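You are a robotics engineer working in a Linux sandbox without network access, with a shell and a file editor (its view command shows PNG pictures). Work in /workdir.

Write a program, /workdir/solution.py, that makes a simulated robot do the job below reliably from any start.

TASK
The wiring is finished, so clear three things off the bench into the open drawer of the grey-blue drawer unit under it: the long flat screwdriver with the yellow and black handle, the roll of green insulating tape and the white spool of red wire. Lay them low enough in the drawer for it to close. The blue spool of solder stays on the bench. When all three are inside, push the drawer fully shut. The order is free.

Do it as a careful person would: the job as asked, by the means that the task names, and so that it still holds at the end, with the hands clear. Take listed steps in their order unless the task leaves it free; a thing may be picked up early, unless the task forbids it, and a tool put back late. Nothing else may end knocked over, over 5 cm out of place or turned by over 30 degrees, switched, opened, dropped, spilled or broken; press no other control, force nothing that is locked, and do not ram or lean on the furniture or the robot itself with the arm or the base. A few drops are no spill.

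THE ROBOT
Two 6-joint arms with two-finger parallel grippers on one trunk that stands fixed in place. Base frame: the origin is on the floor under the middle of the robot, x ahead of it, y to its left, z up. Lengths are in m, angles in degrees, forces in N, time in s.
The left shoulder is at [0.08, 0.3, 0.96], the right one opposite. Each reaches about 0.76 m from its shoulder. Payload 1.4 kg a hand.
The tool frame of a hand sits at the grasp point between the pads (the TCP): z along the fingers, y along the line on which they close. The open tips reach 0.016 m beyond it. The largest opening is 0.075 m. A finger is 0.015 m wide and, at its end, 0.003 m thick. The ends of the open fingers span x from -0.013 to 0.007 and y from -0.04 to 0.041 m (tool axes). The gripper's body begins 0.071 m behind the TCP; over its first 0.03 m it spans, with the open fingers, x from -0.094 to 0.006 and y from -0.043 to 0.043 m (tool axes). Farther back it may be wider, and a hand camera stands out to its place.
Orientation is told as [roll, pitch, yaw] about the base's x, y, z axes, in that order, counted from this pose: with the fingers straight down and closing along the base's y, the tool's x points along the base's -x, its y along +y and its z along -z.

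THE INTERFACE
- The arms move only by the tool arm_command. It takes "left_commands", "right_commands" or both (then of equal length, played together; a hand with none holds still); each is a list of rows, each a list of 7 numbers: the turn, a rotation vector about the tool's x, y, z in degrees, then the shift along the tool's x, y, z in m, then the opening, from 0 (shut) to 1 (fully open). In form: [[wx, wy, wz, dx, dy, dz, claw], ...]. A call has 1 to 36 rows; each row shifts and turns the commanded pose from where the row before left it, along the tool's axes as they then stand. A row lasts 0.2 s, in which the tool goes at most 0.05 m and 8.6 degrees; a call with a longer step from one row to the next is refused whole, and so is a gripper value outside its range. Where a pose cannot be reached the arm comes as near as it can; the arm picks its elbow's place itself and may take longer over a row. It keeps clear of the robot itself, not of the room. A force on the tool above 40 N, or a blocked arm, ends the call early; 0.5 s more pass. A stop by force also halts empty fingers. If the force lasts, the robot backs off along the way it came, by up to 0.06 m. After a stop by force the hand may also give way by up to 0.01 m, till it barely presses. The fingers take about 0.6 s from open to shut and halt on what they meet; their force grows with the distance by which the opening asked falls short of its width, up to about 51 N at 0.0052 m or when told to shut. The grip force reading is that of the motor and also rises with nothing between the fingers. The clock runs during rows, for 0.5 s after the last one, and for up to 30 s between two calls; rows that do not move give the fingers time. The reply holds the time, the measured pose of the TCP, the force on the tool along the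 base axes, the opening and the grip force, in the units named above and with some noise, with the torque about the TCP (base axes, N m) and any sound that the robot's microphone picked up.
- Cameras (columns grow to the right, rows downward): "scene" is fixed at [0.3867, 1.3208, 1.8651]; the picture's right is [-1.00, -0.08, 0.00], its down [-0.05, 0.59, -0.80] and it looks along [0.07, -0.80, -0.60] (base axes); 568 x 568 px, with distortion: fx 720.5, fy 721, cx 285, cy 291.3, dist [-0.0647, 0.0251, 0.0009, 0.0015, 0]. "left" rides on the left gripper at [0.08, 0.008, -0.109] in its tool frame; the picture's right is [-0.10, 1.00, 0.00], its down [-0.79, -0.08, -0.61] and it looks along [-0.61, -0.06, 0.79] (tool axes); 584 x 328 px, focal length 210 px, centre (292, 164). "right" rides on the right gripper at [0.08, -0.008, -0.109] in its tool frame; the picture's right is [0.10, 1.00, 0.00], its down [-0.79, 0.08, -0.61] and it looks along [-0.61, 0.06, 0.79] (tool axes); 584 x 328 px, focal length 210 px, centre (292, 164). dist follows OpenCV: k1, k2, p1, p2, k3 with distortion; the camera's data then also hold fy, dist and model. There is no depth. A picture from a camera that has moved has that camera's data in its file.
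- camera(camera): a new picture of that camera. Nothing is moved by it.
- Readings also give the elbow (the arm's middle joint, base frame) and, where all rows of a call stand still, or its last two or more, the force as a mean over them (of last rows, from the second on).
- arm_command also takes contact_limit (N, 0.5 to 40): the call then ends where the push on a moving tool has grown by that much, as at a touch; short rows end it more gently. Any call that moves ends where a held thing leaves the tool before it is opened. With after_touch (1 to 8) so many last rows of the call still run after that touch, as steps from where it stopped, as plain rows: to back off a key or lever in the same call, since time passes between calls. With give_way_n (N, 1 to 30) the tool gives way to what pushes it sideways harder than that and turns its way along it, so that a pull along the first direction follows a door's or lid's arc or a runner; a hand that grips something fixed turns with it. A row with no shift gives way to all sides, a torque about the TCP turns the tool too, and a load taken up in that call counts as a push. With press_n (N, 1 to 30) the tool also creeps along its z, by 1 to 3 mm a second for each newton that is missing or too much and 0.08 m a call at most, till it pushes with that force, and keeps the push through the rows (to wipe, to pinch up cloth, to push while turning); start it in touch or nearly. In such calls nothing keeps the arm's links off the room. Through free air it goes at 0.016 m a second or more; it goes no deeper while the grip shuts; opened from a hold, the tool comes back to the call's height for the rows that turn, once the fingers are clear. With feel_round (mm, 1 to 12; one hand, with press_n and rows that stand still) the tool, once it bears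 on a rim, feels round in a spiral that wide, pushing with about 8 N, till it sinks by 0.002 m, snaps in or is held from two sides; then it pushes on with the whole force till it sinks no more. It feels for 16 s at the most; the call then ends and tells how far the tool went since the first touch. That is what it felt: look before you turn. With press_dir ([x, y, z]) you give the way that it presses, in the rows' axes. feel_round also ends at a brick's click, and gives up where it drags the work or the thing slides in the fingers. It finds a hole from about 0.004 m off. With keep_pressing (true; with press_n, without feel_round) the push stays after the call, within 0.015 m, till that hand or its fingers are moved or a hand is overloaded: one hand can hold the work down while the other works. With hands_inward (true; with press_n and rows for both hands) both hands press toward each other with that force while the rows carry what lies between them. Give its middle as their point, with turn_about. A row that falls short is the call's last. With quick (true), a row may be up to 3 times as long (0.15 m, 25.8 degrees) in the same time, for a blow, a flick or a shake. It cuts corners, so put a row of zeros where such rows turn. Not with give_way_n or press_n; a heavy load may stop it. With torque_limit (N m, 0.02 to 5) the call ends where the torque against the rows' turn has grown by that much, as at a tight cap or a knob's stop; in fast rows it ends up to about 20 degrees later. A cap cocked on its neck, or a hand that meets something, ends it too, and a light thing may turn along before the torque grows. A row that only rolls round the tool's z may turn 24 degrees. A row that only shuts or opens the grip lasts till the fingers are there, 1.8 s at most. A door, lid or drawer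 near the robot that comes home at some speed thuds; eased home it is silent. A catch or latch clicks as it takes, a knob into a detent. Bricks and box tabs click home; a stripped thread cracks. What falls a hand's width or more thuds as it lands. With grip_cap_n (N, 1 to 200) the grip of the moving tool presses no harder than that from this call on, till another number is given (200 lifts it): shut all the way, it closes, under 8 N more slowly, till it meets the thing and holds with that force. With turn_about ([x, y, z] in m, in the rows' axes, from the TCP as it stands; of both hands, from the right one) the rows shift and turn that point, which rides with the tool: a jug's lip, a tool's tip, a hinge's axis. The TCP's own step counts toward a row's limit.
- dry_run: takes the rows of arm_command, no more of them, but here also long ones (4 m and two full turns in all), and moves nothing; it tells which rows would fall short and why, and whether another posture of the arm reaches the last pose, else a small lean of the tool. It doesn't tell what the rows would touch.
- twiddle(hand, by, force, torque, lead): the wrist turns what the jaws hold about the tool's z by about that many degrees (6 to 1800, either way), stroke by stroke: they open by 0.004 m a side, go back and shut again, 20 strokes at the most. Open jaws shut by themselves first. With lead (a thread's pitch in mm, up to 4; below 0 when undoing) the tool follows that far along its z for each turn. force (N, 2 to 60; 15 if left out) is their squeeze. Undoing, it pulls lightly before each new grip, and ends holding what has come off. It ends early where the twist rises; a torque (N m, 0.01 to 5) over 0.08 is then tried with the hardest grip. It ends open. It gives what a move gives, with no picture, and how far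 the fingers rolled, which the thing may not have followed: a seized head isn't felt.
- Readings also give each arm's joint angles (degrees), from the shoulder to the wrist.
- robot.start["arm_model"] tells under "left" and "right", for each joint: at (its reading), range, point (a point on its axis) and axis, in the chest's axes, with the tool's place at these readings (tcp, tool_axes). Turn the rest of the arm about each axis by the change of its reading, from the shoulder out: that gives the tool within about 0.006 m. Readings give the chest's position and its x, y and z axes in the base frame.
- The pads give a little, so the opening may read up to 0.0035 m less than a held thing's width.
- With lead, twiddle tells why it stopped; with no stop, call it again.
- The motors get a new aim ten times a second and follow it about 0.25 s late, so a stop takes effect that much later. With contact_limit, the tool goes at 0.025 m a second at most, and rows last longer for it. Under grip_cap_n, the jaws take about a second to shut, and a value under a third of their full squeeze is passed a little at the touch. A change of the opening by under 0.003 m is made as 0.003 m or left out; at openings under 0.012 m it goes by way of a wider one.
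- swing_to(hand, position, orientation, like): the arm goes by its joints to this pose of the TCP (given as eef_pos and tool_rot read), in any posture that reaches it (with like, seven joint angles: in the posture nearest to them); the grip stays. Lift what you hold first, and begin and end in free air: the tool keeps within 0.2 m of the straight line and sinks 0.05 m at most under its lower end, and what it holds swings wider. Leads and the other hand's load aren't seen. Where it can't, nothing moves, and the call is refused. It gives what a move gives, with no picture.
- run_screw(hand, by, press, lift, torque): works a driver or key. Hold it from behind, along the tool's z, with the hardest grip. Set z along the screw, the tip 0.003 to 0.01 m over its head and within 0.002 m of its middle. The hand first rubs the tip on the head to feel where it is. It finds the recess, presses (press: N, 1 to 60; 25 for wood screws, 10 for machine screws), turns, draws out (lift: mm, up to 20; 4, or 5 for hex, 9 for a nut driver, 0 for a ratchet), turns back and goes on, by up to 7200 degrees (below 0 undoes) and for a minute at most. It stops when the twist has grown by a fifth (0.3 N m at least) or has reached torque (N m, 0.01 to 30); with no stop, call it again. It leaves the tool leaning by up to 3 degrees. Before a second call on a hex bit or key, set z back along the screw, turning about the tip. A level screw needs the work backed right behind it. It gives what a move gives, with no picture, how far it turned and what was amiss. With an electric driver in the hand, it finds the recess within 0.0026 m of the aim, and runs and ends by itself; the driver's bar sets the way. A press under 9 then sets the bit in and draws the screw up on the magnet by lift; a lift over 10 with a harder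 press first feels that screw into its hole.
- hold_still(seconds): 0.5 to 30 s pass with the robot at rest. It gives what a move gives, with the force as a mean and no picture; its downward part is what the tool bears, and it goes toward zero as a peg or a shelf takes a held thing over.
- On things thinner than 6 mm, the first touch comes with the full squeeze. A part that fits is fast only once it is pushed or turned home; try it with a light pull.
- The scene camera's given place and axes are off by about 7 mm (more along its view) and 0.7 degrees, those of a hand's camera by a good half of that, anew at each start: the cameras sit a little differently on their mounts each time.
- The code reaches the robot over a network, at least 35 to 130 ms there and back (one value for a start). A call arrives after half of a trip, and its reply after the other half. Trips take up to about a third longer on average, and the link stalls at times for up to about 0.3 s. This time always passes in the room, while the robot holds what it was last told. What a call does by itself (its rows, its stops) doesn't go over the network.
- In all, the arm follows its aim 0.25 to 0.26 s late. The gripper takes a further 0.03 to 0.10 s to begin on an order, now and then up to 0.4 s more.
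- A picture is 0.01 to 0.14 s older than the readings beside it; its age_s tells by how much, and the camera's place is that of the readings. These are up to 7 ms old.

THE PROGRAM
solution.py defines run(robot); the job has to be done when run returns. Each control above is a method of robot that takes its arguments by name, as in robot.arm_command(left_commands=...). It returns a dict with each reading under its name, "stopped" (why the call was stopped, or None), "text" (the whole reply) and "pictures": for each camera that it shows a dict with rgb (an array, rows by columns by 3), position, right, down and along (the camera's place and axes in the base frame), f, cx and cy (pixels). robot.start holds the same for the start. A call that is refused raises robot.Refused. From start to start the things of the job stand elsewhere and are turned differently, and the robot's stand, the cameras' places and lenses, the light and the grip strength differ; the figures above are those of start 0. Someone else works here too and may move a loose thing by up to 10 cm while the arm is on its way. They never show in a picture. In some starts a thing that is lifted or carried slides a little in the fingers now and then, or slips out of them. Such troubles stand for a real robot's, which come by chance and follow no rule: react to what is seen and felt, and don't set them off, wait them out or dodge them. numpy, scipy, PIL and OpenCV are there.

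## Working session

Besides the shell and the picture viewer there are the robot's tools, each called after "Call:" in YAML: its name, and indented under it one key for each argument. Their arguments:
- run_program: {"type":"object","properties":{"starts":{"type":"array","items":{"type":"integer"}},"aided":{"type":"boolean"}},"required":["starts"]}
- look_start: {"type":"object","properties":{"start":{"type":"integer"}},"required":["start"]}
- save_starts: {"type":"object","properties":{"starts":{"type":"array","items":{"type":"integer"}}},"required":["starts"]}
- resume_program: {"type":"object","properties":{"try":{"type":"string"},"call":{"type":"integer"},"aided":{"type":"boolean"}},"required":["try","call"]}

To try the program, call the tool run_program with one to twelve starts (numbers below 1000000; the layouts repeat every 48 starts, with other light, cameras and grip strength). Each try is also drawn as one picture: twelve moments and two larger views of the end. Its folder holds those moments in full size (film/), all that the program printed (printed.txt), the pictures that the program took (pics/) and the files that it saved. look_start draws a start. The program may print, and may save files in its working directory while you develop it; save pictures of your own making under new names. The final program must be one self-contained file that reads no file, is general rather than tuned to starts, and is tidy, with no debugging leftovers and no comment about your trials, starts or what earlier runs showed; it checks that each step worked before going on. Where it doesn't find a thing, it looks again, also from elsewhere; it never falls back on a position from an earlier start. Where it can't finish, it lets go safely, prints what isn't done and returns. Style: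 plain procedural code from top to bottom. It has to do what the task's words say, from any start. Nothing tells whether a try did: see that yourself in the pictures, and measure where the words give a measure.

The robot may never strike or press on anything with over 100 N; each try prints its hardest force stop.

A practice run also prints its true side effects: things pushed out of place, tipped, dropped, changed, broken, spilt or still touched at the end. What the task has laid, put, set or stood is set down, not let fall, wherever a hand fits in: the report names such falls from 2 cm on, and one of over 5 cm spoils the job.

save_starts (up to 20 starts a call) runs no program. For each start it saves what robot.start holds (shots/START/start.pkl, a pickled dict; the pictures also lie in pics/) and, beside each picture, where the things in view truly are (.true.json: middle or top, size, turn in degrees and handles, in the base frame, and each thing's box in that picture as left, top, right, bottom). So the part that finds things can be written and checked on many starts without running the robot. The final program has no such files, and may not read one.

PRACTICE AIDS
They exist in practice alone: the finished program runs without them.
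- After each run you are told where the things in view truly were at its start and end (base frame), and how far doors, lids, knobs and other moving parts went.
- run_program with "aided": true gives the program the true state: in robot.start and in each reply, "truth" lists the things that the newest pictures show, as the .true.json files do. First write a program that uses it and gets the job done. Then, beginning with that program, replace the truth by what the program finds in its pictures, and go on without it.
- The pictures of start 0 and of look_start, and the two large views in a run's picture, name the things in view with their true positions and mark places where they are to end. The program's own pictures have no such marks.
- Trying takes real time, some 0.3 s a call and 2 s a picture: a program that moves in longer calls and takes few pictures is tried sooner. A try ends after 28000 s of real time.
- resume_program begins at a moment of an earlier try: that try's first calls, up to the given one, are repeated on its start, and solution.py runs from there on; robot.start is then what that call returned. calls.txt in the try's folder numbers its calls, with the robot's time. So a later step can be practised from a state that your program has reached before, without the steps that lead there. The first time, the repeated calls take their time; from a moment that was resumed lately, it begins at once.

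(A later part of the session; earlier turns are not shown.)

View /workdir/runs/002_start1/pics/000_scene.png

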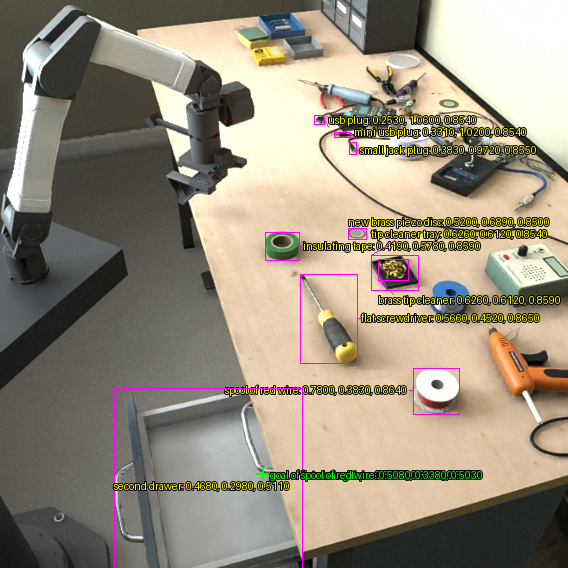

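```bash
cd /workdir; cat > tab.py <<'E'
import pickle,json,numpy as np,cv2,sys
ims=[]
for i in range(32):
    d=pickle.load(open(f'shots/{i}/start.pkl','rb'))
    T={}
    for c in ('scene','left','right'):
        for t in json.load(open(f'shots/{i}/pics/000_{c}.true.json'))['things']: T.setdefault(t['name'],t)
    dr=[k for k in T if k.endswith('drawer')]
    D=T[dr[0]]; I=T[dr[0]+' inside']
    ax=-np.array(D['axis'][:2]); ang=np.degrees(np.arctan2(ax[1],ax[0])); ang=I['yaw']+90
    a=np.radians(ang); R=np.array([[np.cos(a),np.sin(a)],[-np.sin(a),np.cos(a)]])
    f=lambda p: np.round(R@np.array(p[:2]),3).tolist()
    s=d['pictures']['scene']
    print(i,dr,'ang',ang,'now',D['now'],'h',D['handles'][0],f(D['handles'][0]),'in',I['top'][2],I['size'])
    for n in ('flat screwdriver','insulating tape','spool of red wire'):
        t=T.get(n)
        print('    ',n[:6],t and (t['centre'],f(t['centre']),t['size'],(t['yaw']-ang+180)%360-180,t['tilt'],t.get('box')))
    print('     L',d['left_eef_pos'],'R',d['right_eef_pos'],'cam',s['position'],s['rgb'].shape,s['f'],d['chest position'])
    im=cv2.resize(s['rgb'],(400,400),interpolation=cv2.INTER_AREA)[:,:,::-1].copy(); cv2.putText(im,str(i),(5,25),0,0.8,(0,255,255),2); ims.append(im)
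for k in range(0,32,16):
    cv2.imwrite(f'pics/sheet{k}.jpg',np.vstack([np.hstack(ims[k+r*4:k+r*4+4]) for r in range(4)]))
E
python3 tab.py
```

```text
0 ['second drawer'] ang 0.0 now 0.25 h [0.275, -0.02, 0.52] [0.275, -0.02] in 0.503 [0.331, 0.406]
     flat s ([0.577, 0.1, 0.865], [0.577, 0.1], [0.214, 0.034, 0.031], -115.0, 0, [215, 314, 250, 348])
     insula ([0.621, 0.314, 0.859], [0.621, 0.314], [0.062, 0.062, 0.019], 124.0, 0, [195, 371, 226, 400])
     spool  ([0.627, -0.232, 0.864], [0.627, -0.232], [0.062, 0.059, 0.028], -46.0, 0, [233, 224, 256, 246])
     L [0.3979, 0.3006, 0.8854] R [0.3982, -0.3029, 0.8849] cam [0.3867 1.3208 1.8651] (568, 568, 3) 720.5 [0.0001, -0.0001, 0.96]
1 ['second drawer'] ang 45.0 now 0.25 h [0.315, 0.145, 0.52] [0.325, -0.12] in 0.503 [0.331, 0.406]
     flat s ([0.566, 0.452, 0.865], [0.72, -0.081], [0.214, 0.034, 0.031], 92.0, 0, [300, 274, 357, 363])
     insula ([0.419, 0.578, 0.859], [0.705, 0.112], [0.062, 0.062, 0.019], 129.0, 0, [265, 232, 299, 260])
     spool  ([0.78, 0.383, 0.864], [0.822, -0.281], [0.062, 0.059, 0.028], -77.0, 0, [413, 368, 459, 414])
     L [0.1881, 0.6271, 0.8832] R [0.3984, -0.303, 0.8847] cam [ 0.8756 -0.2312  1.5755] (568, 568, 3) 643.7 [0.0001, -0.0001, 0.96]
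2 ['second drawer'] ang 0.0 now 0.25 h [0.275, -0.07, 0.52] [0.275, -0.07] in 0.503 [0.331, 0.406]
     flat s ([0.691, -0.023, 0.865], [0.691, -0.023], [0.214, 0.034, 0.031], 62.0, 0, [180, 261, 239, 322])
     insula ([0.563, 0.109, 0.859], [0.563, 0.109], [0.062, 0.062, 0.019], 138.0, 0, [245, 322, 267, 349])
     spool  ([0.566, -0.129, 0.864], [0.566, -0.129], [0.062, 0.059, 0.028], -170.0, 0, [254, 252, 279, 276])
     L [0.395, 0.3021, 0.8882] R [0.3964, -0.2997, 0.8844] cam [0.4323 1.2003 1.9948] (568, 568, 3) 720.5 [-0.0001, -0.0002, 0.9599]
3 ['second drawer'] ang 0.0 now 0.25 h [0.225, -0.07, 0.52] [0.225, -0.07] in 0.503 [0.331, 0.406]
     flat s ([0.579, -0.125, 0.865], [0.579, -0.125], [0.214, 0.034, 0.031], -60.0, 0, [264, 274, 387, 326])
     insula ([0.522, 0.096, 0.859], [0.522, 0.096], [0.062, 0.062, 0.019], 44.0, 0, [212, 242, 245, 268])
     spool  ([0.739, -0.168, 0.864], [0.739, -0.168], [0.062, 0.059, 0.028], -13.0, 0, [395, 269, 433, 302])
     L [0.3936, 0.3029, 0.8885] R [0.3977, -0.3027, 0.8846] cam [ 0.1446 -0.6573  1.3399] (568, 568, 3) 519.3 [0.0001, 0.0001, 0.96]
4 ['second drawer'] ang 0.0 now 0.25 h [0.325, -0.02, 0.52] [0.325, -0.02] in 0.503 [0.331, 0.406]
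     flat s ([0.713, -0.076, 0.865], [0.713, -0.076], [0.214, 0.034, 0.031], 5.0, 0, [215, 281, 276, 294])
     insula ([0.734, 0.237, 0.859], [0.734, 0.237], [0.062, 0.062, 0.019], 52.0, 0, [182, 332, 205, 352])
     spool  ([0.64, -0.263, 0.864], [0.64, -0.263], [0.062, 0.059, 0.028], 147.0, 0, [282, 253, 300, 269])
     L [0.398, 0.3028, 0.8856] R [0.3978, -0.3031, 0.8845] cam [-0.0685  1.6288  2.0676] (568, 568, 3) 720.5 [-0.0, -0.0, 0.9599]
5 ['second drawer'] ang 0.0 now 0.25 h [0.275, -0.07, 0.52] [0.275, -0.07] in 0.503 [0.331, 0.406]
     flat s ([0.681, -0.105, 0.865], [0.681, -0.105], [0.214, 0.034, 0.031], -18.0, 0, [215, 249, 232, 256])
     insula ([0.629, 0.262, 0.859], [0.629, 0.262], [0.062, 0.062, 0.019], 18.0, 0, [179, 332, 211, 357])
     spool  ([0.739, -0.327, 0.864], [0.739, -0.327], [0.062, 0.059, 0.028], 129.0, 0, [249, 212, 271, 230])
     L [0.3973, 0.2991, 0.8852] R [0.3988, -0.2979, 0.8848] cam [0.0124 1.3188 1.6941] (568, 568, 3) 720.5 [0.0002, -0.0, 0.96]
6 ['second drawer'] ang 45.0 now 0.25 h [0.279, 0.11, 0.52] [0.275, -0.12] in 0.503 [0.331, 0.406]
     flat s ([0.536, 0.499, 0.865], [0.732, -0.026], [0.214, 0.034, 0.031], -82.0, 0, [309, 228, 390, 284])
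     insula ([0.35, 0.595, 0.859], [0.668, 0.173], [0.062, 0.062, 0.019], -104.0, 0, [255, 214, 284, 235])
     spool  ([0.654, 0.337, 0.864], [0.701, -0.224], [0.062, 0.059, 0.028], -72.0, 0, [385, 296, 423, 331])
     L [0.1879, 0.6273, 0.8829] R [0.3978, -0.3013, 0.8844] cam [ 0.6574 -0.47    1.4518] (568, 568, 3) 583.9 [-0.0, 0.0001, 0.9599]
7 ['second drawer'] ang 0.0 now 0.25 h [0.275, -0.07, 0.52] [0.275, -0.07] in 0.503 [0.331, 0.406]
     flat s ([0.609, 0.003, 0.865], [0.609, 0.003], [0.214, 0.034, 0.031], -15.0, 0, [289, 307, 404, 331])
     insula ([0.64, 0.233, 0.859], [0.64, 0.233], [0.062, 0.062, 0.019], -48.0, 0, [319, 238, 350, 263])
     spool  ([0.59, -0.329, 0.864], [0.59, -0.329], [0.062, 0.059, 0.028], -112.0, 0, [359, 449, 403, 495])
     L [0.3968, 0.2991, 0.8848] R [0.3975, -0.2985, 0.8842] cam [ 0.3637 -0.9624  1.6653] (568, 568, 3) 720.5 [0.0, 0.0001, 0.96]
8 ['second drawer'] ang 0.0 now 0.25 h [0.275, -0.07, 0.52] [0.275, -0.07] in 0.503 [0.331, 0.406]
     flat s ([0.677, 0.026, 0.865], [0.677, 0.026], [0.214, 0.034, 0.031], -41.0, 0, [250, 268, 270, 321])
     insula ([0.768, 0.291, 0.859], [0.768, 0.291], [0.062, 0.062, 0.019], 136.0, 0, [137, 333, 166, 360])
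     spool  ([0.599, -0.17, 0.864], [0.599, -0.17], [0.062, 0.059, 0.028], -136.0, 0, [320, 252, 345, 277])
     L [0.3956, 0.3005, 0.8866] R [0.3983, -0.3001, 0.8846] cam [-0.1168  0.9482  2.0625] (568, 568, 3) 720.5 [0.0001, -0.0001, 0.96]
9 ['second drawer', 'top drawer'] ang 0.0 now 0.25 h [0.225, -0.12, 0.52] [0.225, -0.12] in 0.503 [0.331, 0.406]
     flat s ([0.67, -0.103, 0.865], [0.67, -0.103], [0.214, 0.034, 0.031], -105.0, 0, [339, 262, 371, 317])
     insula ([0.657, 0.282, 0.859], [0.657, 0.282], [0.062, 0.062, 0.019], -80.0, 0, [253, 198, 277, 220])
     spool  ([0.543, -0.245, 0.864], [0.543, -0.245], [0.062, 0.059, 0.028], -112.0, 0, [357, 354, 371, 376])
     L [0.3976, 0.2987, 0.8858] R [0.3977, -0.3025, 0.8849] cam [-0.0872 -0.898   2.1602] (568, 568, 3) 720.5 [0.0002, 0.0001, 0.96]
10 ['second drawer'] ang 0.0 now 0.25 h [0.275, -0.07, 0.52] [0.275, -0.07] in 0.503 [0.331, 0.406]
     flat s ([0.729, -0.006, 0.865], [0.729, -0.006], [0.214, 0.034, 0.031], 93.0, 0, [212, 243, 255, 309])
     insula ([0.689, 0.332, 0.859], [0.689, 0.332], [0.062, 0.062, 0.019], 8.0, 0, [161, 370, 191, 399])
     spool  ([0.619, -0.213, 0.864], [0.619, -0.213], [0.062, 0.059, 0.028], 93.0, 0, [296, 225, 319, 248])
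     L [0.397, 0.2977, 0.8852] R [0.3981, -0.2978, 0.8842] cam [0.1043 1.0794 2.0968] (568, 568, 3) 720.5 [0.0, -0.0002, 0.96]
11 ['second drawer'] ang 0.0 now 0.25 h [0.275, -0.02, 0.52] [0.275, -0.02] in 0.503 [0.331, 0.406]
     flat s ([0.618, 0.048, 0.865], [0.618, 0.048], [0.214, 0.034, 0.031], -19.0, 0, [163, 321, 278, 345])
     insula ([0.616, 0.366, 0.859], [0.616, 0.366], [0.062, 0.062, 0.019], -98.0, 0, [218, 471, 261, 515])
     spool  ([0.633, -0.262, 0.864], [0.633, -0.262], [0.062, 0.059, 0.028], -57.0, 0, [184, 202, 214, 231])
     L [0.3969, 0.2998, 0.8852] R [0.3981, -0.303, 0.8845] cam [0.6128 0.8298 1.8307] (568, 568, 3) 679.3 [0.0, 0.0, 0.9599]
12 ['second drawer'] ang 0.0 now 0.25 h [0.275, -0.07, 0.52] [0.275, -0.07] in 0.503 [0.331, 0.406]
     flat s ([0.592, 0.051, 0.865], [0.592, 0.051], [0.214, 0.034, 0.031], 136.0, 0, [227, 290, 248, 362])
     insula ([0.56, 0.3, 0.859], [0.56, 0.3], [0.062, 0.062, 0.019], 45.0, 0, [165, 388, 196, 418])
     spool  ([0.562, -0.231, 0.864], [0.562, -0.231], [0.062, 0.059, 0.028], 133.0, 0, [304, 253, 328, 277])
     L [0.3971, 0.3007, 0.8851] R [0.3979, -0.3003, 0.8842] cam [-0.1667  0.9735  2.0425] (568, 568, 3) 720.5 [-0.0, 0.0001, 0.9601]
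13 ['second drawer'] ang 0.0 now 0.25 h [0.275, -0.02, 0.52] [0.275, -0.02] in 0.503 [0.331, 0.406]
     flat s ([0.642, -0.026, 0.865], [0.642, -0.026], [0.214, 0.034, 0.031], -50.0, 0, [236, 270, 277, 301])
     insula ([0.729, 0.324, 0.859], [0.729, 0.324], [0.062, 0.062, 0.019], 121.0, 0, [194, 340, 218, 359])
     spool  ([0.621, -0.3, 0.864], [0.621, -0.3], [0.062, 0.059, 0.028], 45.0, 0, [262, 234, 280, 249])
     L [0.3987, 0.3019, 0.8905] R [0.3979, -0.2995, 0.8843] cam [0.3847 1.8502 2.0172] (568, 568, 3) 720.5 [-0.0002, -0.0001, 0.96]
14 ['second drawer'] ang 0.0 now 0.25 h [0.225, -0.07, 0.52] [0.225, -0.07] in 0.503 [0.331, 0.406]
     flat s ([0.64, -0.064, 0.865], [0.64, -0.064], [0.214, 0.034, 0.031], -48.0, 0, [325, 250, 444, 296])
     insula ([0.511, 0.091, 0.859], [0.511, 0.091], [0.062, 0.062, 0.019], -168.0, 0, [261, 230, 295, 261])
     spool  ([0.583, -0.218, 0.864], [0.583, -0.218], [0.062, 0.059, 0.028], -19.0, 0, [387, 335, 427, 369])
     L [0.3973, 0.3012, 0.8849] R [0.3967, -0.2999, 0.8846] cam [ 0.0927 -0.7634  1.7686] (568, 568, 3) 720.5 [-0.0001, 0.0, 0.96]
15 ['second drawer', 'top drawer'] ang -45.0 now 0.25 h [0.286, 0.18, 0.52] [0.075, 0.33] in 0.503 [0.331, 0.406]
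     flat s ([0.521, -0.118, 0.865], [0.452, 0.285], [0.214, 0.034, 0.031], -47.0, 0, [265, 259, 281, 305])
     insula ([0.717, 0.055, 0.859], [0.468, 0.546], [0.062, 0.062, 0.019], 20.0, 0, [168, 316, 198, 341])
     spool  ([0.502, -0.317, 0.864], [0.579, 0.131], [0.062, 0.059, 0.028], 151.0, 0, [271, 226, 294, 247])
     L [0.3971, 0.3006, 0.8853] R [0.394, -0.3023, 0.8846] cam [0.4952 1.2675 1.8188] (568, 568, 3) 720.5 [0.0001, 0.0001, 0.9602]
16 ['second drawer'] ang 0.0 now 0.25 h [0.275, -0.12, 0.52] [0.275, -0.12] in 0.503 [0.331, 0.406]
     flat s ([0.665, -0.082, 0.865], [0.665, -0.082], [0.214, 0.034, 0.031], 119.0, 0, [344, 295, 428, 362])
     insula ([0.727, 0.213, 0.859], [0.727, 0.213], [0.062, 0.062, 0.019], -84.0, 0, [375, 226, 406, 249])
     spool  ([0.547, -0.309, 0.864], [0.547, -0.309], [0.062, 0.059, 0.028], 169.0, 0, [300, 396, 343, 440])
     L [0.3986, 0.2999, 0.885] R [0.3981, -0.2974, 0.8845] cam [ 0.4669 -1.0648  1.5788] (568, 568, 3) 720.5 [-0.0001, -0.0001, 0.96]
17 ['second drawer'] ang 0.0 now 0.25 h [0.225, -0.07, 0.52] [0.225, -0.07] in 0.503 [0.331, 0.406]
     flat s ([0.496, -0.022, 0.865], [0.496, -0.022], [0.214, 0.034, 0.031], -83.0, 0, [282, 262, 296, 309])
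     insula ([0.671, 0.176, 0.859], [0.671, 0.176], [0.062, 0.062, 0.019], -23.0, 0, [169, 307, 199, 331])
     spool  ([0.713, -0.179, 0.864], [0.713, -0.179], [0.062, 0.059, 0.028], -148.0, 0, [211, 228, 235, 249])
     L [0.3982, 0.3007, 0.8851] R [0.3963, -0.3028, 0.8846] cam [0.1109 1.3296 1.7453] (568, 568, 3) 720.5 [0.0, 0.0001, 0.9601]
18 ['second drawer'] ang 0.0 now 0.25 h [0.275, -0.07, 0.52] [0.275, -0.07] in 0.503 [0.331, 0.406]
     flat s ([0.704, 0.014, 0.865], [0.704, 0.014], [0.214, 0.034, 0.031], 105.0, 0, [164, 256, 184, 324])
     insula ([0.63, 0.262, 0.859], [0.63, 0.262], [0.062, 0.062, 0.019], 178.0, 0, [141, 357, 185, 391])
     spool  ([0.626, -0.246, 0.864], [0.626, -0.246], [0.062, 0.059, 0.028], -130.0, 0, [235, 223, 255, 240])
     L [0.3982, 0.3002, 0.8857] R [0.3979, -0.3003, 0.8842] cam [0.2872 1.0795 1.4621] (568, 568, 3) 720.5 [0.0002, -0.0001, 0.9602]
19 ['second drawer'] ang 0.0 now 0.25 h [0.275, -0.02, 0.52] [0.275, -0.02] in 0.503 [0.331, 0.406]
     flat s ([0.642, 0.009, 0.865], [0.642, 0.009], [0.214, 0.034, 0.031], -4.0, 0, [178, 288, 289, 304])
     insula ([0.663, 0.316, 0.859], [0.663, 0.316], [0.062, 0.062, 0.019], -115.0, 0, [151, 399, 194, 439])
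     spool  ([0.693, -0.22, 0.864], [0.693, -0.22], [0.062, 0.059, 0.028], -38.0, 0, [219, 212, 248, 238])
     L [0.3992, 0.3022, 0.8847] R [0.3963, -0.3003, 0.8842] cam [0.3825 0.9834 1.646 ] (568, 568, 3) 702.9 [-0.0, -0.0, 0.9599]
20 ['second drawer'] ang 0.0 now 0.25 h [0.275, -0.07, 0.52] [0.275, -0.07] in 0.503 [0.331, 0.406]
     flat s ([0.588, 0.002, 0.865], [0.588, 0.002], [0.214, 0.034, 0.031], -77.0, 0, [235, 276, 298, 353])
     insula ([0.6, 0.279, 0.859], [0.6, 0.279], [0.062, 0.062, 0.019], -137.0, 0, [224, 224, 254, 248])
     spool  ([0.767, -0.298, 0.864], [0.767, -0.298], [0.062, 0.059, 0.028], -110.0, 0, [412, 390, 454, 432])
     L [0.3986, 0.301, 0.8856] R [0.3975, -0.303, 0.8845] cam [ 0.3388 -0.9853  1.6557] (568, 568, 3) 720.5 [-0.0, -0.0001, 0.96]
21 ['second drawer'] ang 0.0 now 0.25 h [0.325, -0.07, 0.52] [0.325, -0.07] in 0.503 [0.331, 0.406]
     flat s ([0.618, 0.009, 0.865], [0.618, 0.009], [0.214, 0.034, 0.031], -73.0, 0, [240, 280, 260, 317])
     insula ([0.609, 0.296, 0.859], [0.609, 0.296], [0.062, 0.062, 0.019], 106.0, 0, [230, 344, 253, 364])
     spool  ([0.669, -0.227, 0.864], [0.669, -0.227], [0.062, 0.059, 0.028], -104.0, 0, [228, 248, 246, 264])
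     L [0.3986, 0.2987, 0.8855] R [0.3981, -0.2995, 0.8843] cam [0.4325 1.8392 2.0227] (568, 568, 3) 720.5 [-0.0001, -0.0, 0.96]
22 ['second drawer'] ang 0.0 now 0.25 h [0.275, -0.07, 0.52] [0.275, -0.07] in 0.503 [0.331, 0.406]
     flat s ([0.633, -0.031, 0.865], [0.633, -0.031], [0.214, 0.034, 0.031], -171.0, 0, [321, 287, 395, 319])
     insula ([0.608, 0.186, 0.859], [0.608, 0.186], [0.062, 0.062, 0.019], 113.0, 0, [272, 234, 305, 260])
     spool  ([0.721, -0.191, 0.864], [0.721, -0.191], [0.062, 0.059, 0.028], -24.0, 0, [401, 350, 449, 395])
     L [0.3981, 0.2971, 0.8854] R [0.3977, -0.3003, 0.8845] cam [ 0.4251 -0.7245  1.3907] (568, 568, 3) 572.7 [0.0, 0.0002, 0.9601]
23 ['second drawer'] ang 0.0 now 0.25 h [0.275, -0.12, 0.52] [0.275, -0.12] in 0.503 [0.331, 0.406]
     flat s ([0.64, 0.023, 0.865], [0.64, 0.023], [0.214, 0.034, 0.031], -82.0, 0, [199, 292, 220, 355])
     insula ([0.653, 0.223, 0.859], [0.653, 0.223], [0.062, 0.062, 0.019], 100.0, 0, [161, 369, 204, 404])
     spool  ([0.664, -0.234, 0.864], [0.664, -0.234], [0.062, 0.059, 0.028], -100.0, 0, [203, 242, 232, 266])
     L [0.397, 0.3019, 0.8857] R [0.3991, -0.2998, 0.8845] cam [0.4411 1.1045 1.5141] (568, 568, 3) 720.5 [-0.0, -0.0, 0.9601]
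24 ['second drawer'] ang 0.0 now 0.25 h [0.275, -0.07, 0.52] [0.275, -0.07] in 0.503 [0.331, 0.406]
     flat s ([0.688, -0.11, 0.865], [0.688, -0.11], [0.214, 0.034, 0.031], -18.0, 0, [315, 306, 455, 326])
     insula ([0.712, 0.12, 0.859], [0.712, 0.12], [0.062, 0.062, 0.019], -124.0, 0, [334, 240, 361, 262])
     spool  ([0.632, -0.325, 0.864], [0.632, -0.325], [0.062, 0.059, 0.028], -52.0, 0, [393, 392, 447, 445])
     L [0.3973, 0.3005, 0.8858] R [0.3983, -0.2994, 0.8843] cam [ 0.3429 -0.7557  1.3337] (568, 568, 3) 562.7 [-0.0001, 0.0001, 0.9601]
25 ['second drawer'] ang 0.0 now 0.25 h [0.275, -0.02, 0.52] [0.275, -0.02] in 0.503 [0.331, 0.406]
     flat s ([0.674, 0.048, 0.865], [0.674, 0.048], [0.214, 0.034, 0.031], -103.0, 0, [235, 304, 261, 323])
     insula ([0.726, 0.343, 0.859], [0.726, 0.343], [0.062, 0.062, 0.019], -43.0, 0, [187, 343, 210, 362])
     spool  ([0.703, -0.217, 0.864], [0.703, -0.217], [0.062, 0.059, 0.028], -153.0, 0, [274, 260, 292, 275])
     L [0.3998, 0.2991, 0.8855] R [0.398, -0.2996, 0.8845] cam [-0.1351  1.7902  1.9637] (568, 568, 3) 720.5 [-0.0, -0.0, 0.9599]
26 ['second drawer'] ang 0.0 now 0.25 h [0.225, -0.07, 0.52] [0.225, -0.07] in 0.503 [0.331, 0.406]
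     flat s ([0.602, 0.099, 0.865], [0.602, 0.099], [0.214, 0.034, 0.031], 172.0, 0, [177, 301, 259, 324])
     insula ([0.51, 0.261, 0.859], [0.51, 0.261], [0.062, 0.062, 0.019], 74.0, 0, [241, 348, 273, 374])
     spool  ([0.645, -0.329, 0.864], [0.645, -0.329], [0.062, 0.059, 0.028], 6.0, 0, [225, 225, 247, 243])
     L [0.3997, 0.3009, 0.8861] R [0.3962, -0.3, 0.8844] cam [0.3312 1.4264 1.6542] (568, 568, 3) 720.5 [0.0001, -0.0001, 0.9601]
27 ['second drawer', 'top drawer'] ang 0.0 now 0.25 h [0.225, -0.12, 0.52] [0.225, -0.12] in 0.503 [0.331, 0.406]
     flat s ([0.569, -0.011, 0.865], [0.569, -0.011], [0.214, 0.034, 0.031], -95.0, 0, [302, 262, 321, 344])
     insula ([0.684, 0.123, 0.859], [0.684, 0.123], [0.062, 0.062, 0.019], 104.0, 0, [345, 245, 377, 271])
     spool  ([0.706, -0.185, 0.864], [0.706, -0.185], [0.062, 0.059, 0.028], -118.0, 0, [399, 339, 438, 377])
     L [0.3994, 0.3012, 0.885] R [0.3983, -0.2994, 0.8847] cam [ 0.372  -1.0181  1.6122] (568, 568, 3) 720.5 [0.0, -0.0, 0.9599]
28 ['second drawer'] ang 0.0 now 0.25 h [0.275, -0.12, 0.52] [0.275, -0.12] in 0.503 [0.331, 0.406]
     flat s ([0.667, -0.141, 0.865], [0.667, -0.141], [0.214, 0.034, 0.031], -131.0, 0, [336, 279, 357, 353])
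     insula ([0.69, 0.252, 0.859], [0.69, 0.252], [0.062, 0.062, 0.019], 114.0, 0, [256, 209, 281, 230])
     spool  ([0.651, -0.288, 0.864], [0.651, -0.288], [0.062, 0.059, 0.028], -2.0, 0, [362, 346, 392, 376])
     L [0.397, 0.3024, 0.8849] R [0.3982, -0.2994, 0.8847] cam [-0.0349 -1.0495  2.0514] (568, 568, 3) 720.5 [0.0001, -0.0001, 0.9598]
29 ['second drawer'] ang 0.0 now 0.25 h [0.275, -0.02, 0.52] [0.275, -0.02] in 0.503 [0.331, 0.406]
     flat s ([0.579, 0.134, 0.865], [0.579, 0.134], [0.214, 0.034, 0.031], 100.0, 0, [249, 295, 260, 353])
     insula ([0.681, 0.121, 0.859], [0.681, 0.121], [0.062, 0.062, 0.019], -173.0, 0, [210, 309, 231, 329])
     spool  ([0.678, -0.212, 0.864], [0.678, -0.212], [0.062, 0.059, 0.028], -62.0, 0, [230, 237, 249, 255])
     L [0.3981, 0.2975, 0.8857] R [0.3979, -0.2997, 0.8843] cam [0.3468 1.5802 2.2769] (568, 568, 3) 720.5 [0.0002, -0.0001, 0.9601]
30 ['second drawer'] ang 0.0 now 0.25 h [0.325, -0.12, 0.52] [0.325, -0.12] in 0.503 [0.331, 0.406]
     flat s ([0.662, -0.088, 0.865], [0.662, -0.088], [0.214, 0.034, 0.031], -142.0, 0, [251, 272, 330, 344])
     insula ([0.75, 0.289, 0.859], [0.75, 0.289], [0.062, 0.062, 0.019], 82.0, 0, [265, 206, 291, 224])
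     spool  ([0.814, -0.251, 0.864], [0.814, -0.251], [0.062, 0.059, 0.028], -119.0, 0, [398, 328, 441, 368])
     L [0.3977, 0.3022, 0.8845] R [0.3987, -0.2994, 0.8839] cam [ 0.4413 -0.7594  1.3534] (568, 568, 3) 513.8 [-0.0, 0.0, 0.9602]
31 ['second drawer'] ang 0.0 now 0.25 h [0.275, -0.07, 0.52] [0.275, -0.07] in 0.503 [0.331, 0.406]
     flat s ([0.678, -0.045, 0.865], [0.678, -0.045], [0.214, 0.034, 0.031], -87.0, 0, [196, 264, 218, 310])
     insula ([0.581, 0.266, 0.859], [0.581, 0.266], [0.062, 0.062, 0.019], 79.0, 0, [212, 352, 244, 378])
     spool  ([0.62, -0.254, 0.864], [0.62, -0.254], [0.062, 0.059, 0.028], -54.0, 0, [236, 233, 259, 254])
     L [0.3979, 0.3008, 0.8858] R [0.3934, -0.3009, 0.8843] cam [0.3518 1.4107 1.7141] (568, 568, 3) 720.5 [0.0002, -0.0001, 0.96]
```

View /workdir/pics/sheet0.jpg

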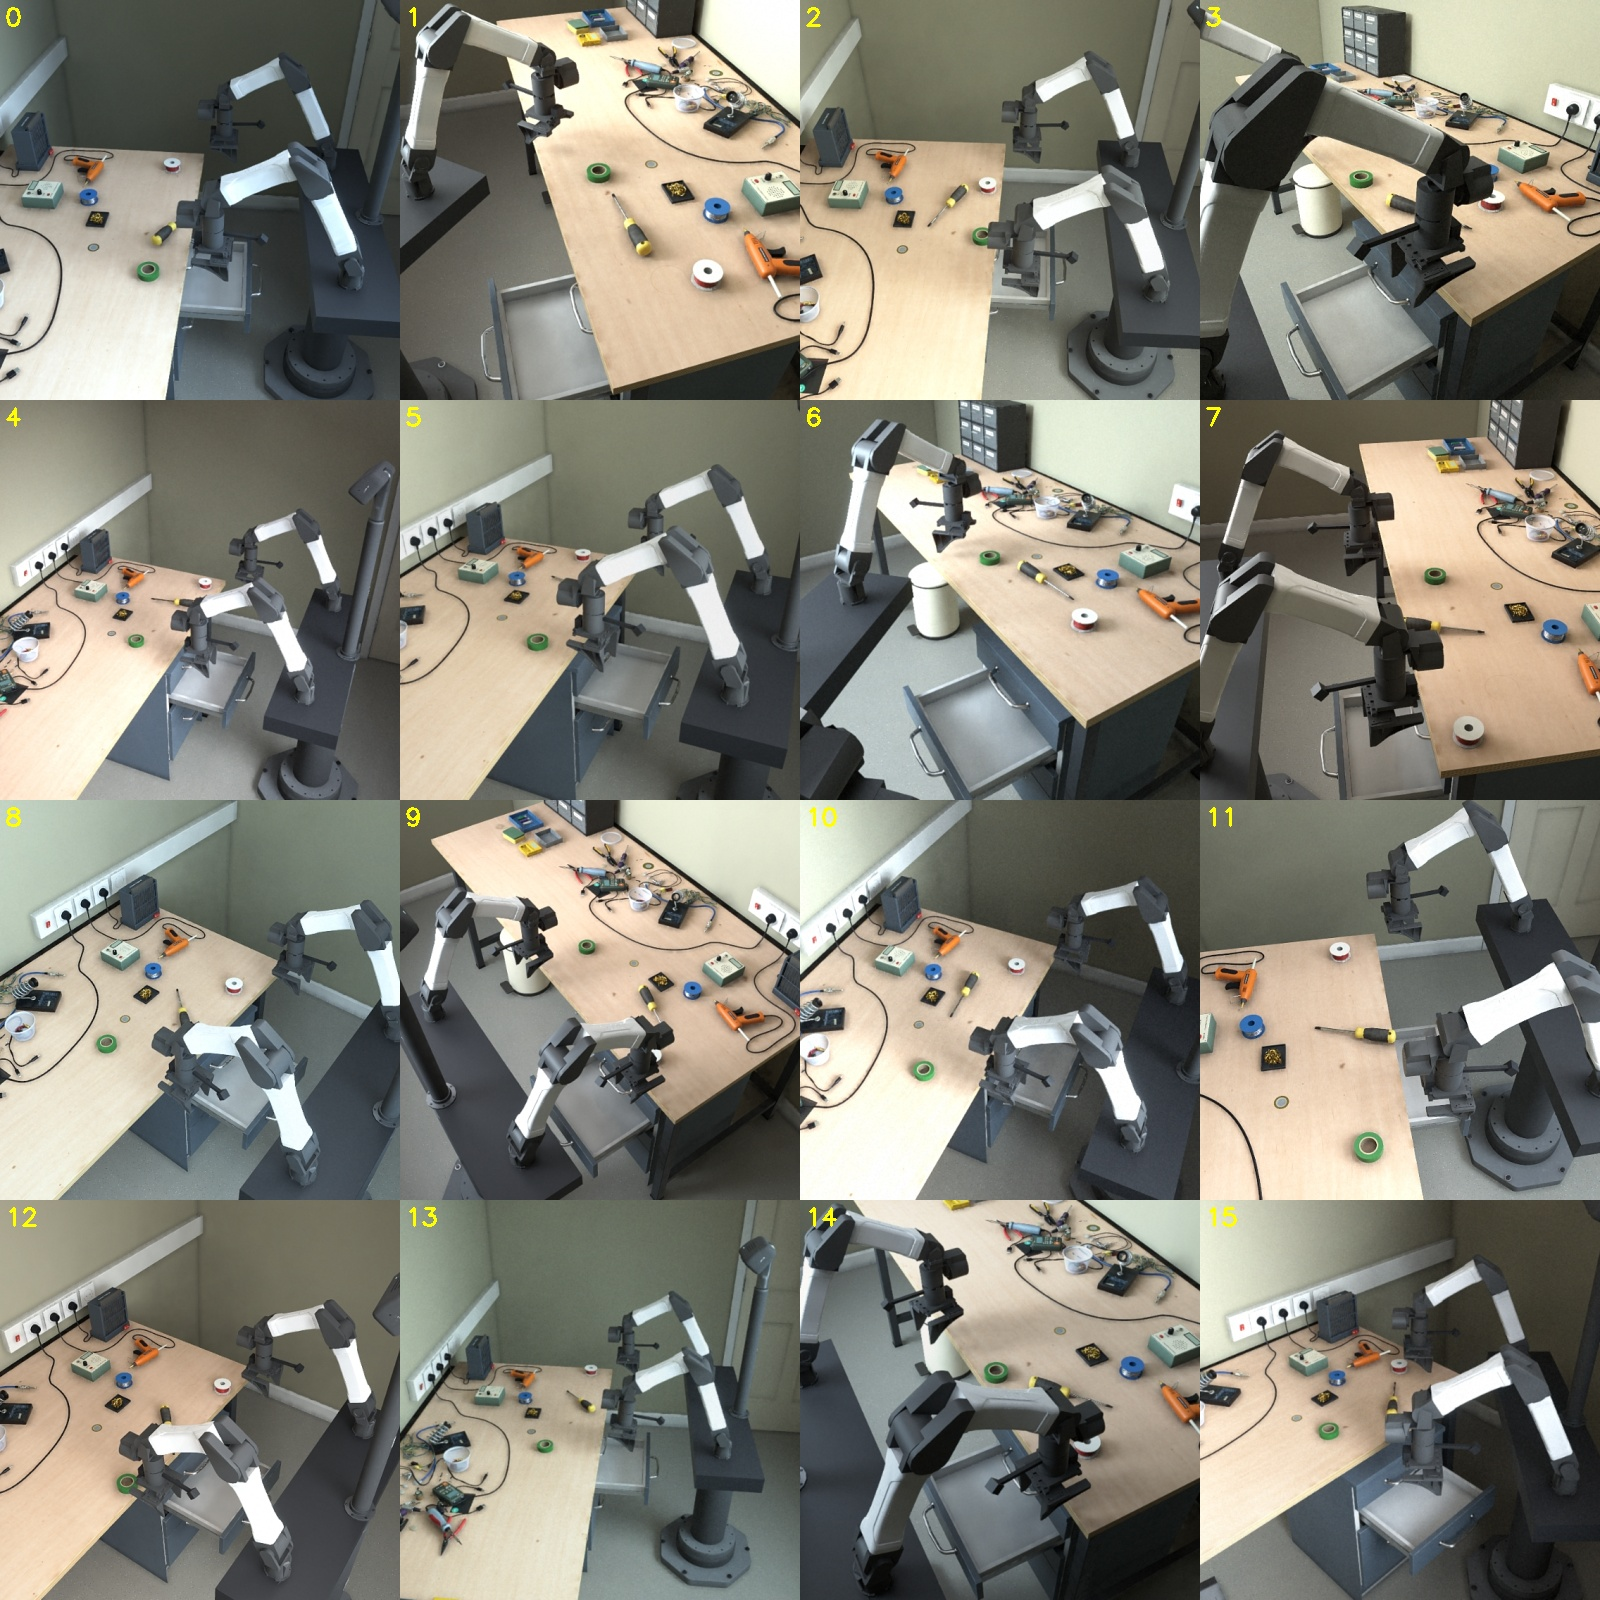

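View /workdir/pics/sheet16.jpg

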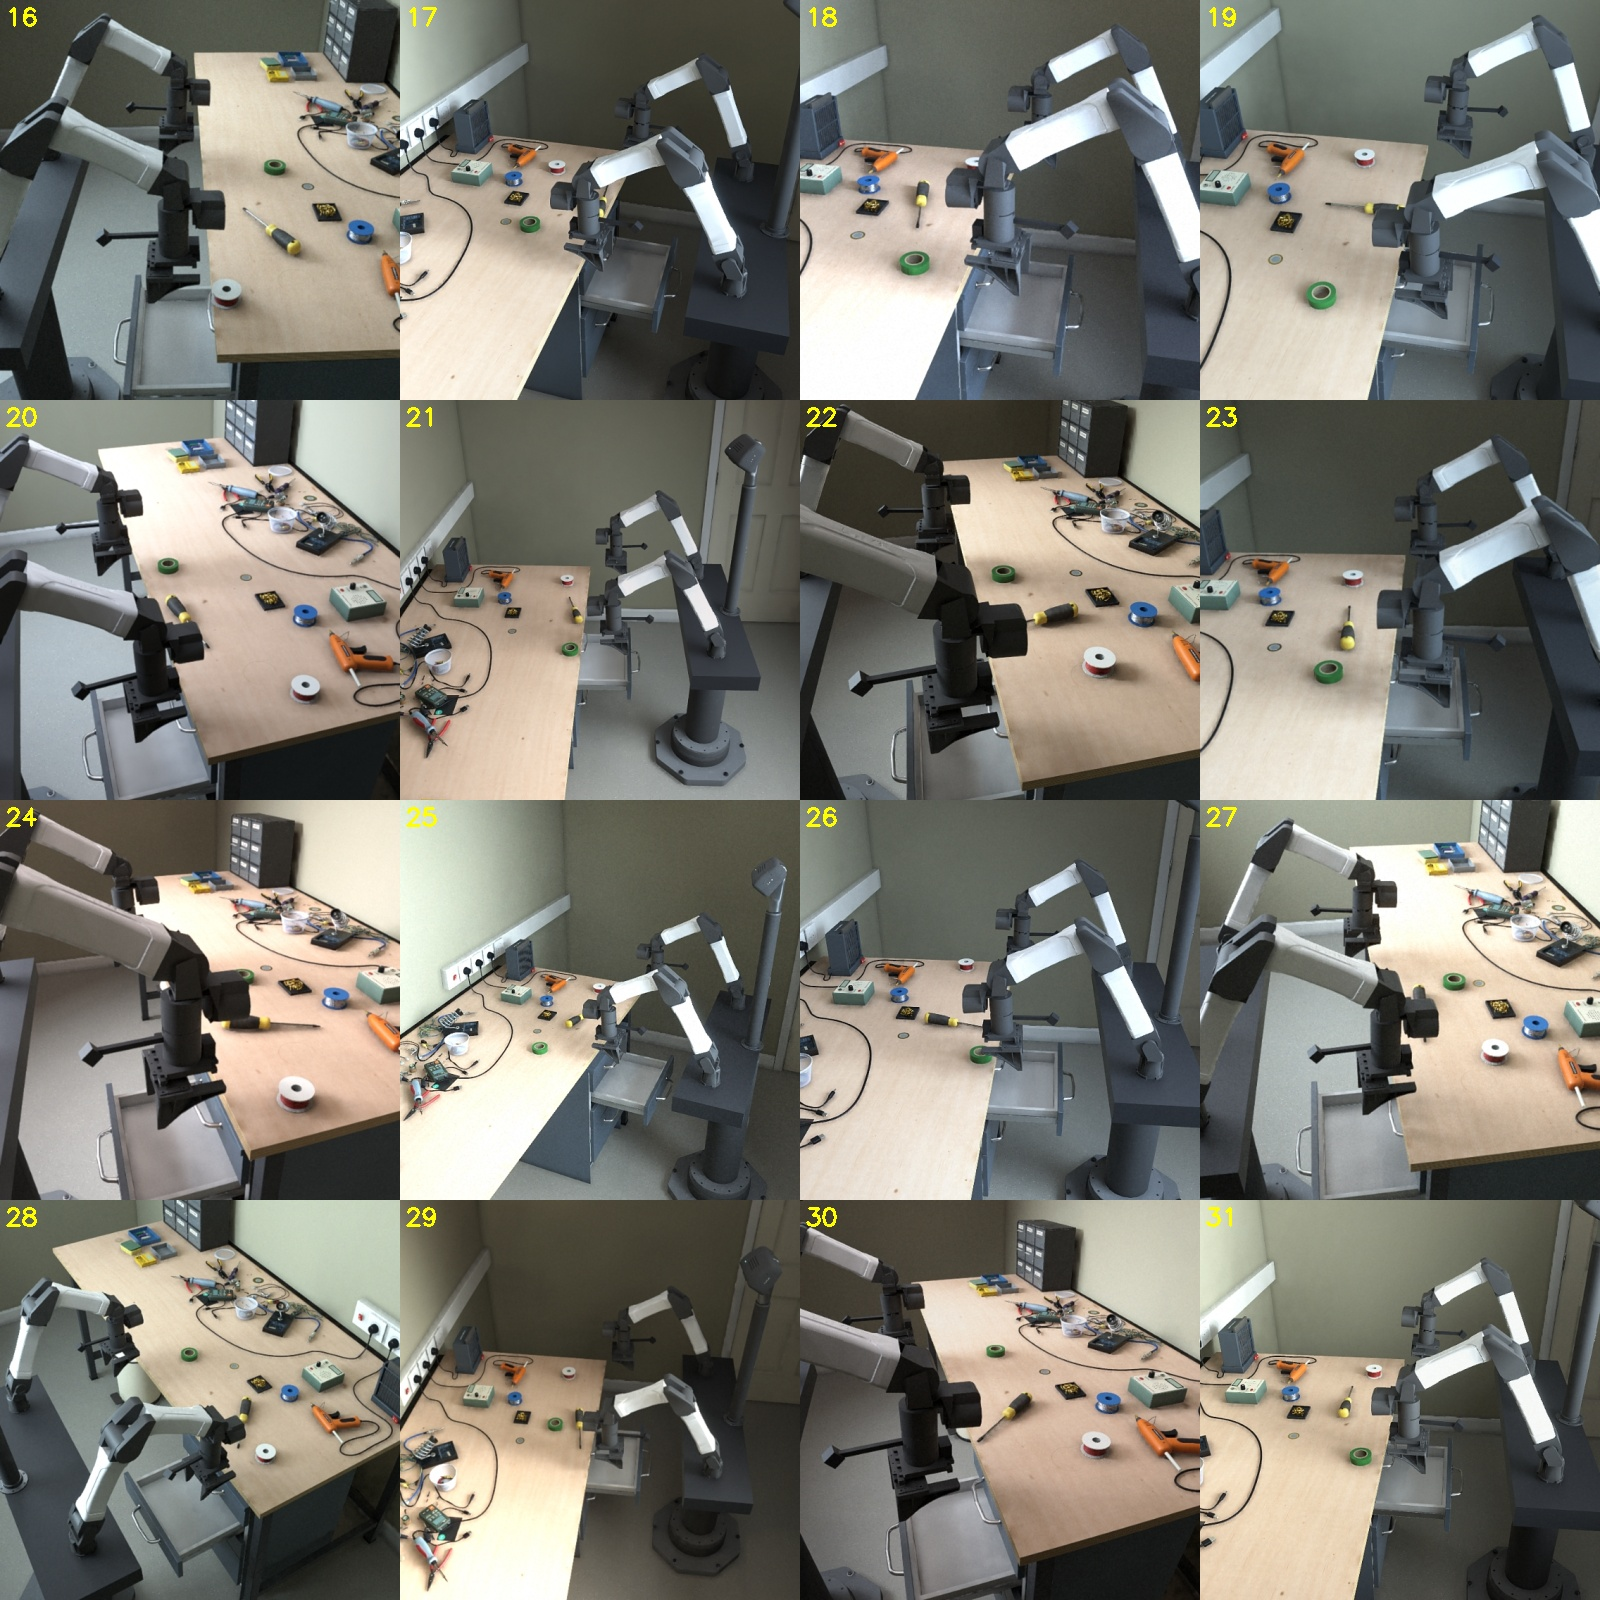

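Call:
save_starts:
  starts: [32,33,34,35,36,37,38,39,40,41,42,43,44,45,46,47]

```text
shots/32: start.pkl, pics/000_scene.true.json, pics/000_right.true.json, pics/000_left.true.json
shots/33: start.pkl, pics/000_scene.true.json, pics/000_right.true.json, pics/000_left.true.json
shots/34: start.pkl, pics/000_scene.true.json, pics/000_right.true.json, pics/000_left.true.json
shots/35: start.pkl, pics/000_scene.true.json, pics/000_right.true.json, pics/000_left.true.json
shots/36: start.pkl, pics/000_scene.true.json, pics/000_right.true.json, pics/000_left.true.json
shots/37: start.pkl, pics/000_scene.true.json, pics/000_right.true.json, pics/000_left.true.json
shots/38: start.pkl, pics/000_scene.true.json, pics/000_right.true.json, pics/000_left.true.json
shots/39: start.pkl, pics/000_scene.true.json, pics/000_right.true.json, pics/000_left.true.json
shots/40: start.pkl, pics/000_scene.true.json, pics/000_right.true.json, pics/000_left.true.json
shots/41: start.pkl, pics/000_scene.true.json, pics/000_right.true.json, pics/000_left.true.json
shots/42: start.pkl, pics/000_scene.true.json, pics/000_right.true.json, pics/000_left.true.json
shots/43: start.pkl, pics/000_scene.true.json, pics/000_right.true.json, pics/000_left.true.json
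shots/44: start.pkl, pics/000_scene.true.json, pics/000_right.true.json, pics/000_left.true.json
shots/45: start.pkl, pics/000_scene.true.json, pics/000_right.true.json, pics/000_left.true.json
shots/46: start.pkl, pics/000_scene.true.json, pics/000_right.true.json, pics/000_left.true.json
shots/47: start.pkl, pics/000_scene.true.json, pics/000_right.true.json, pics/000_left.true.json
```

```bash
cd /workdir; cat > tab2.py <<'E'
import pickle,json,numpy as np,cv2,sys
ims=[];hs=[]
for i in range(48):
    d=pickle.load(open(f'shots/{i}/start.pkl','rb'))
    T={}
    for c in ('scene','left','right'):
        for t in json.load(open(f'shots/{i}/pics/000_{c}.true.json'))['things']: T.setdefault(t['name'],t)
    D=T['second drawer']; I=T['second drawer inside']
    ang=I['yaw']+90
    a=np.radians(ang); R=np.array([[np.cos(a),np.sin(a)],[-np.sin(a),np.cos(a)]])
    h=np.array(D['handles'][0][:2])
    f=lambda p: np.round(R@(np.array(p[:2])-h),2).tolist()
    s=d['pictures']['scene']
    if i>=32: print(i,ang,D['now'],h,[(T[n]['centre'][:2],f(T[n]['centre'])) for n in ('flat screwdriver','insulating tape','spool of red wire')],d['left_eef_pos'][:2],d['right_eef_pos'][:2])
    if 'top drawer' in T and i<16: print(T['top drawer'])
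    if i==0 or i==9: print([ (k,f(T[k].get('centre',T[k].get('top')))) for k in T])
    im=cv2.resize(s['rgb'],(350,350),interpolation=cv2.INTER_AREA)[:,:,::-1].copy(); cv2.putText(im,str(i),(5,25),0,0.8,(0,255,255),2); ims.append(im)
    hs.append(np.hstack([d['pictures'][c]['rgb'][:,:,::-1] for c in ('right','left')]))
k=32
cv2.imwrite(f'pics/sheet{k}.jpg',np.vstack([np.hstack(ims[k+r*4:k+r*4+4]) for r in range(4)]))
cv2.imwrite('pics/hands.jpg',np.vstack([hs[i] for i in (1,3,15,30)]))
E
python3 tab2.py; python3 -c "
import scipy,cv2,numpy;print(scipy.__version__,cv2.__version__,numpy.__version__)
import importlib
for m in 'torch sklearn matplotlib mujoco numba skimage'.split():
    try: importlib.import_module(m); print(m,'ok')
    except Exception as e: print(m,'no')"; which gcc g++ cc
```

```text
[('flat screwdriver', [0.3, 0.12]), ('second drawer inside', [0.27, 0.0]), ('insulating tape', [0.35, 0.33]), ('spool of red wire', [0.35, -0.21]), ('second drawer', [0.22, 0.0]), ('new brass piezo disc', [0.53, 0.24])]
{'name': 'top drawer', 'centre': [0.691, -0.12, 0.616], 'handles': [[0.475, -0.12, 0.626]], 'moves': 'slides', 'axis': [-1.0, 0.0, 0.0], 'now': 0.0, 'shut_open': [0.0, 0.395], 'box': [275, 356, 369, 462]}
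[('flat screwdriver', [0.45, 0.02]), ('second drawer inside', [0.27, 0.0]), ('insulating tape', [0.43, 0.4]), ('spool of red wire', [0.32, -0.12]), ('second drawer', [0.22, 0.0]), ('new brass piezo disc', [0.53, 0.24]), ('top drawer', [0.47, 0.0])]
{'name': 'top drawer', 'centre': [0.616, -0.149, 0.616], 'handles': [[0.463, 0.004, 0.626]], 'moves': 'slides', 'axis': [-0.71, 0.71, 0.0], 'now': 0.0, 'shut_open': [0.0, 0.395], 'box': [217, 331, 345, 442]}
32 0.0 0.25 [ 0.325 -0.07 ] [([0.696, -0.066], [0.37, 0.0]), ([0.714, 0.116], [0.39, 0.19]), ([0.748, -0.312], [0.42, -0.24])] [0.3952, 0.2976] [0.3977, -0.2975]
33 0.0 0.25 [ 0.275 -0.07 ] [([0.634, -0.049], [0.36, 0.02]), ([0.593, 0.23], [0.32, 0.3]), ([0.707, -0.248], [0.43, -0.18])] [0.3979, 0.2974] [0.3977, -0.2986]
34 0.0 0.25 [ 0.225 -0.12 ] [([0.554, 0.069], [0.33, 0.19]), ([0.65, 0.182], [0.43, 0.3]), ([0.55, -0.294], [0.33, -0.17])] [0.3973, 0.3005] [0.3976, -0.3022]
35 0.0 0.25 [ 0.275 -0.07 ] [([0.695, -0.08], [0.42, -0.01]), ([0.673, 0.183], [0.4, 0.25]), ([0.687, -0.26], [0.41, -0.19])] [0.3977, 0.2978] [0.3967, -0.2995]
36 0.0 0.25 [ 0.275 -0.02 ] [([0.604, 0.092], [0.33, 0.11]), ([0.557, 0.295], [0.28, 0.32]), ([0.622, -0.232], [0.35, -0.21])] [0.3983, 0.2997] [0.396, -0.3025]
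37 0.0 0.25 [ 0.225 -0.02 ] [([0.563, -0.045], [0.34, -0.02]), ([0.535, 0.297], [0.31, 0.32]), ([0.728, -0.113], [0.5, -0.09])] [0.3981, 0.2976] [0.3987, -0.2994]
38 0.0 0.25 [ 0.225 -0.12 ] [([0.549, -0.147], [0.32, -0.03]), ([0.503, 0.153], [0.28, 0.27]), ([0.555, -0.285], [0.33, -0.16])] [0.3992, 0.301] [0.3942, -0.2998]
39 0.0 0.25 [ 0.275 -0.02 ] [([0.679, 0.105], [0.4, 0.12]), ([0.548, 0.3], [0.27, 0.32]), ([0.733, -0.214], [0.46, -0.19])] [0.3981, 0.2965] [0.3978, -0.3031]
40 0.0 0.25 [ 0.275 -0.07 ] [([0.587, -0.035], [0.31, 0.04]), ([0.587, 0.298], [0.31, 0.37]), ([0.697, -0.244], [0.42, -0.17])] [0.3967, 0.2974] [0.3967, -0.2996]
41 0.0 0.25 [ 0.325 -0.07 ] [([0.728, -0.064], [0.4, 0.01]), ([0.64, 0.142], [0.32, 0.21]), ([0.628, -0.224], [0.3, -0.15])] [0.3957, 0.297] [0.3942, -0.2987]
42 45.0 0.25 [0.279 0.18 ] [([0.467, 0.497], [0.36, 0.09]), ([0.341, 0.626], [0.36, 0.27]), ([0.6, 0.246], [0.27, -0.18])] [0.1884, 0.6274] [0.3974, -0.3016]
43 0.0 0.25 [ 0.275 -0.07 ] [([0.675, 0.037], [0.4, 0.11]), ([0.724, 0.187], [0.45, 0.26]), ([0.556, -0.164], [0.28, -0.09])] [0.3983, 0.3023] [0.3981, -0.3025]
44 0.0 0.25 [ 0.325 -0.07 ] [([0.671, -0.059], [0.35, 0.01]), ([0.735, 0.292], [0.41, 0.36]), ([0.687, -0.321], [0.36, -0.25])] [0.3941, 0.3024] [0.3982, -0.2996]
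45 0.0 0.25 [ 0.225 -0.02 ] [([0.576, 0.063], [0.35, 0.08]), ([0.593, 0.298], [0.37, 0.32]), ([0.691, -0.173], [0.47, -0.15])] [0.394, 0.2979] [0.397, -0.2995]
46 0.0 0.25 [ 0.225 -0.07 ] [([0.588, -0.051], [0.36, 0.02]), ([0.64, 0.169], [0.42, 0.24]), ([0.628, -0.211], [0.4, -0.14])] [0.3998, 0.3007] [0.3985, -0.2997]
47 0.0 0.25 [0.275 0.03 ] [([0.715, 0.095], [0.44, 0.06]), ([0.592, 0.263], [0.32, 0.23]), ([0.73, -0.231], [0.45, -0.26])] [0.3942, 0.3006] [0.3976, -0.2998]
1.16.1 4.12.0 2.3.5
torch no
sklearn no
matplotlib no
mujoco ok
numba no
skimage nowhich: no gcc in (/usr/local/sbin:/usr/local/bin:/usr/sbin:/usr/bin:/sbin:/bin)
which: no g++ in (/usr/local/sbin:/usr/local/bin:/usr/sbin:/usr/bin:/sbin:/bin)
which: no cc in (/usr/local/sbin:/usr/local/bin:/usr/sbin:/usr/bin:/sbin:/bin)
```

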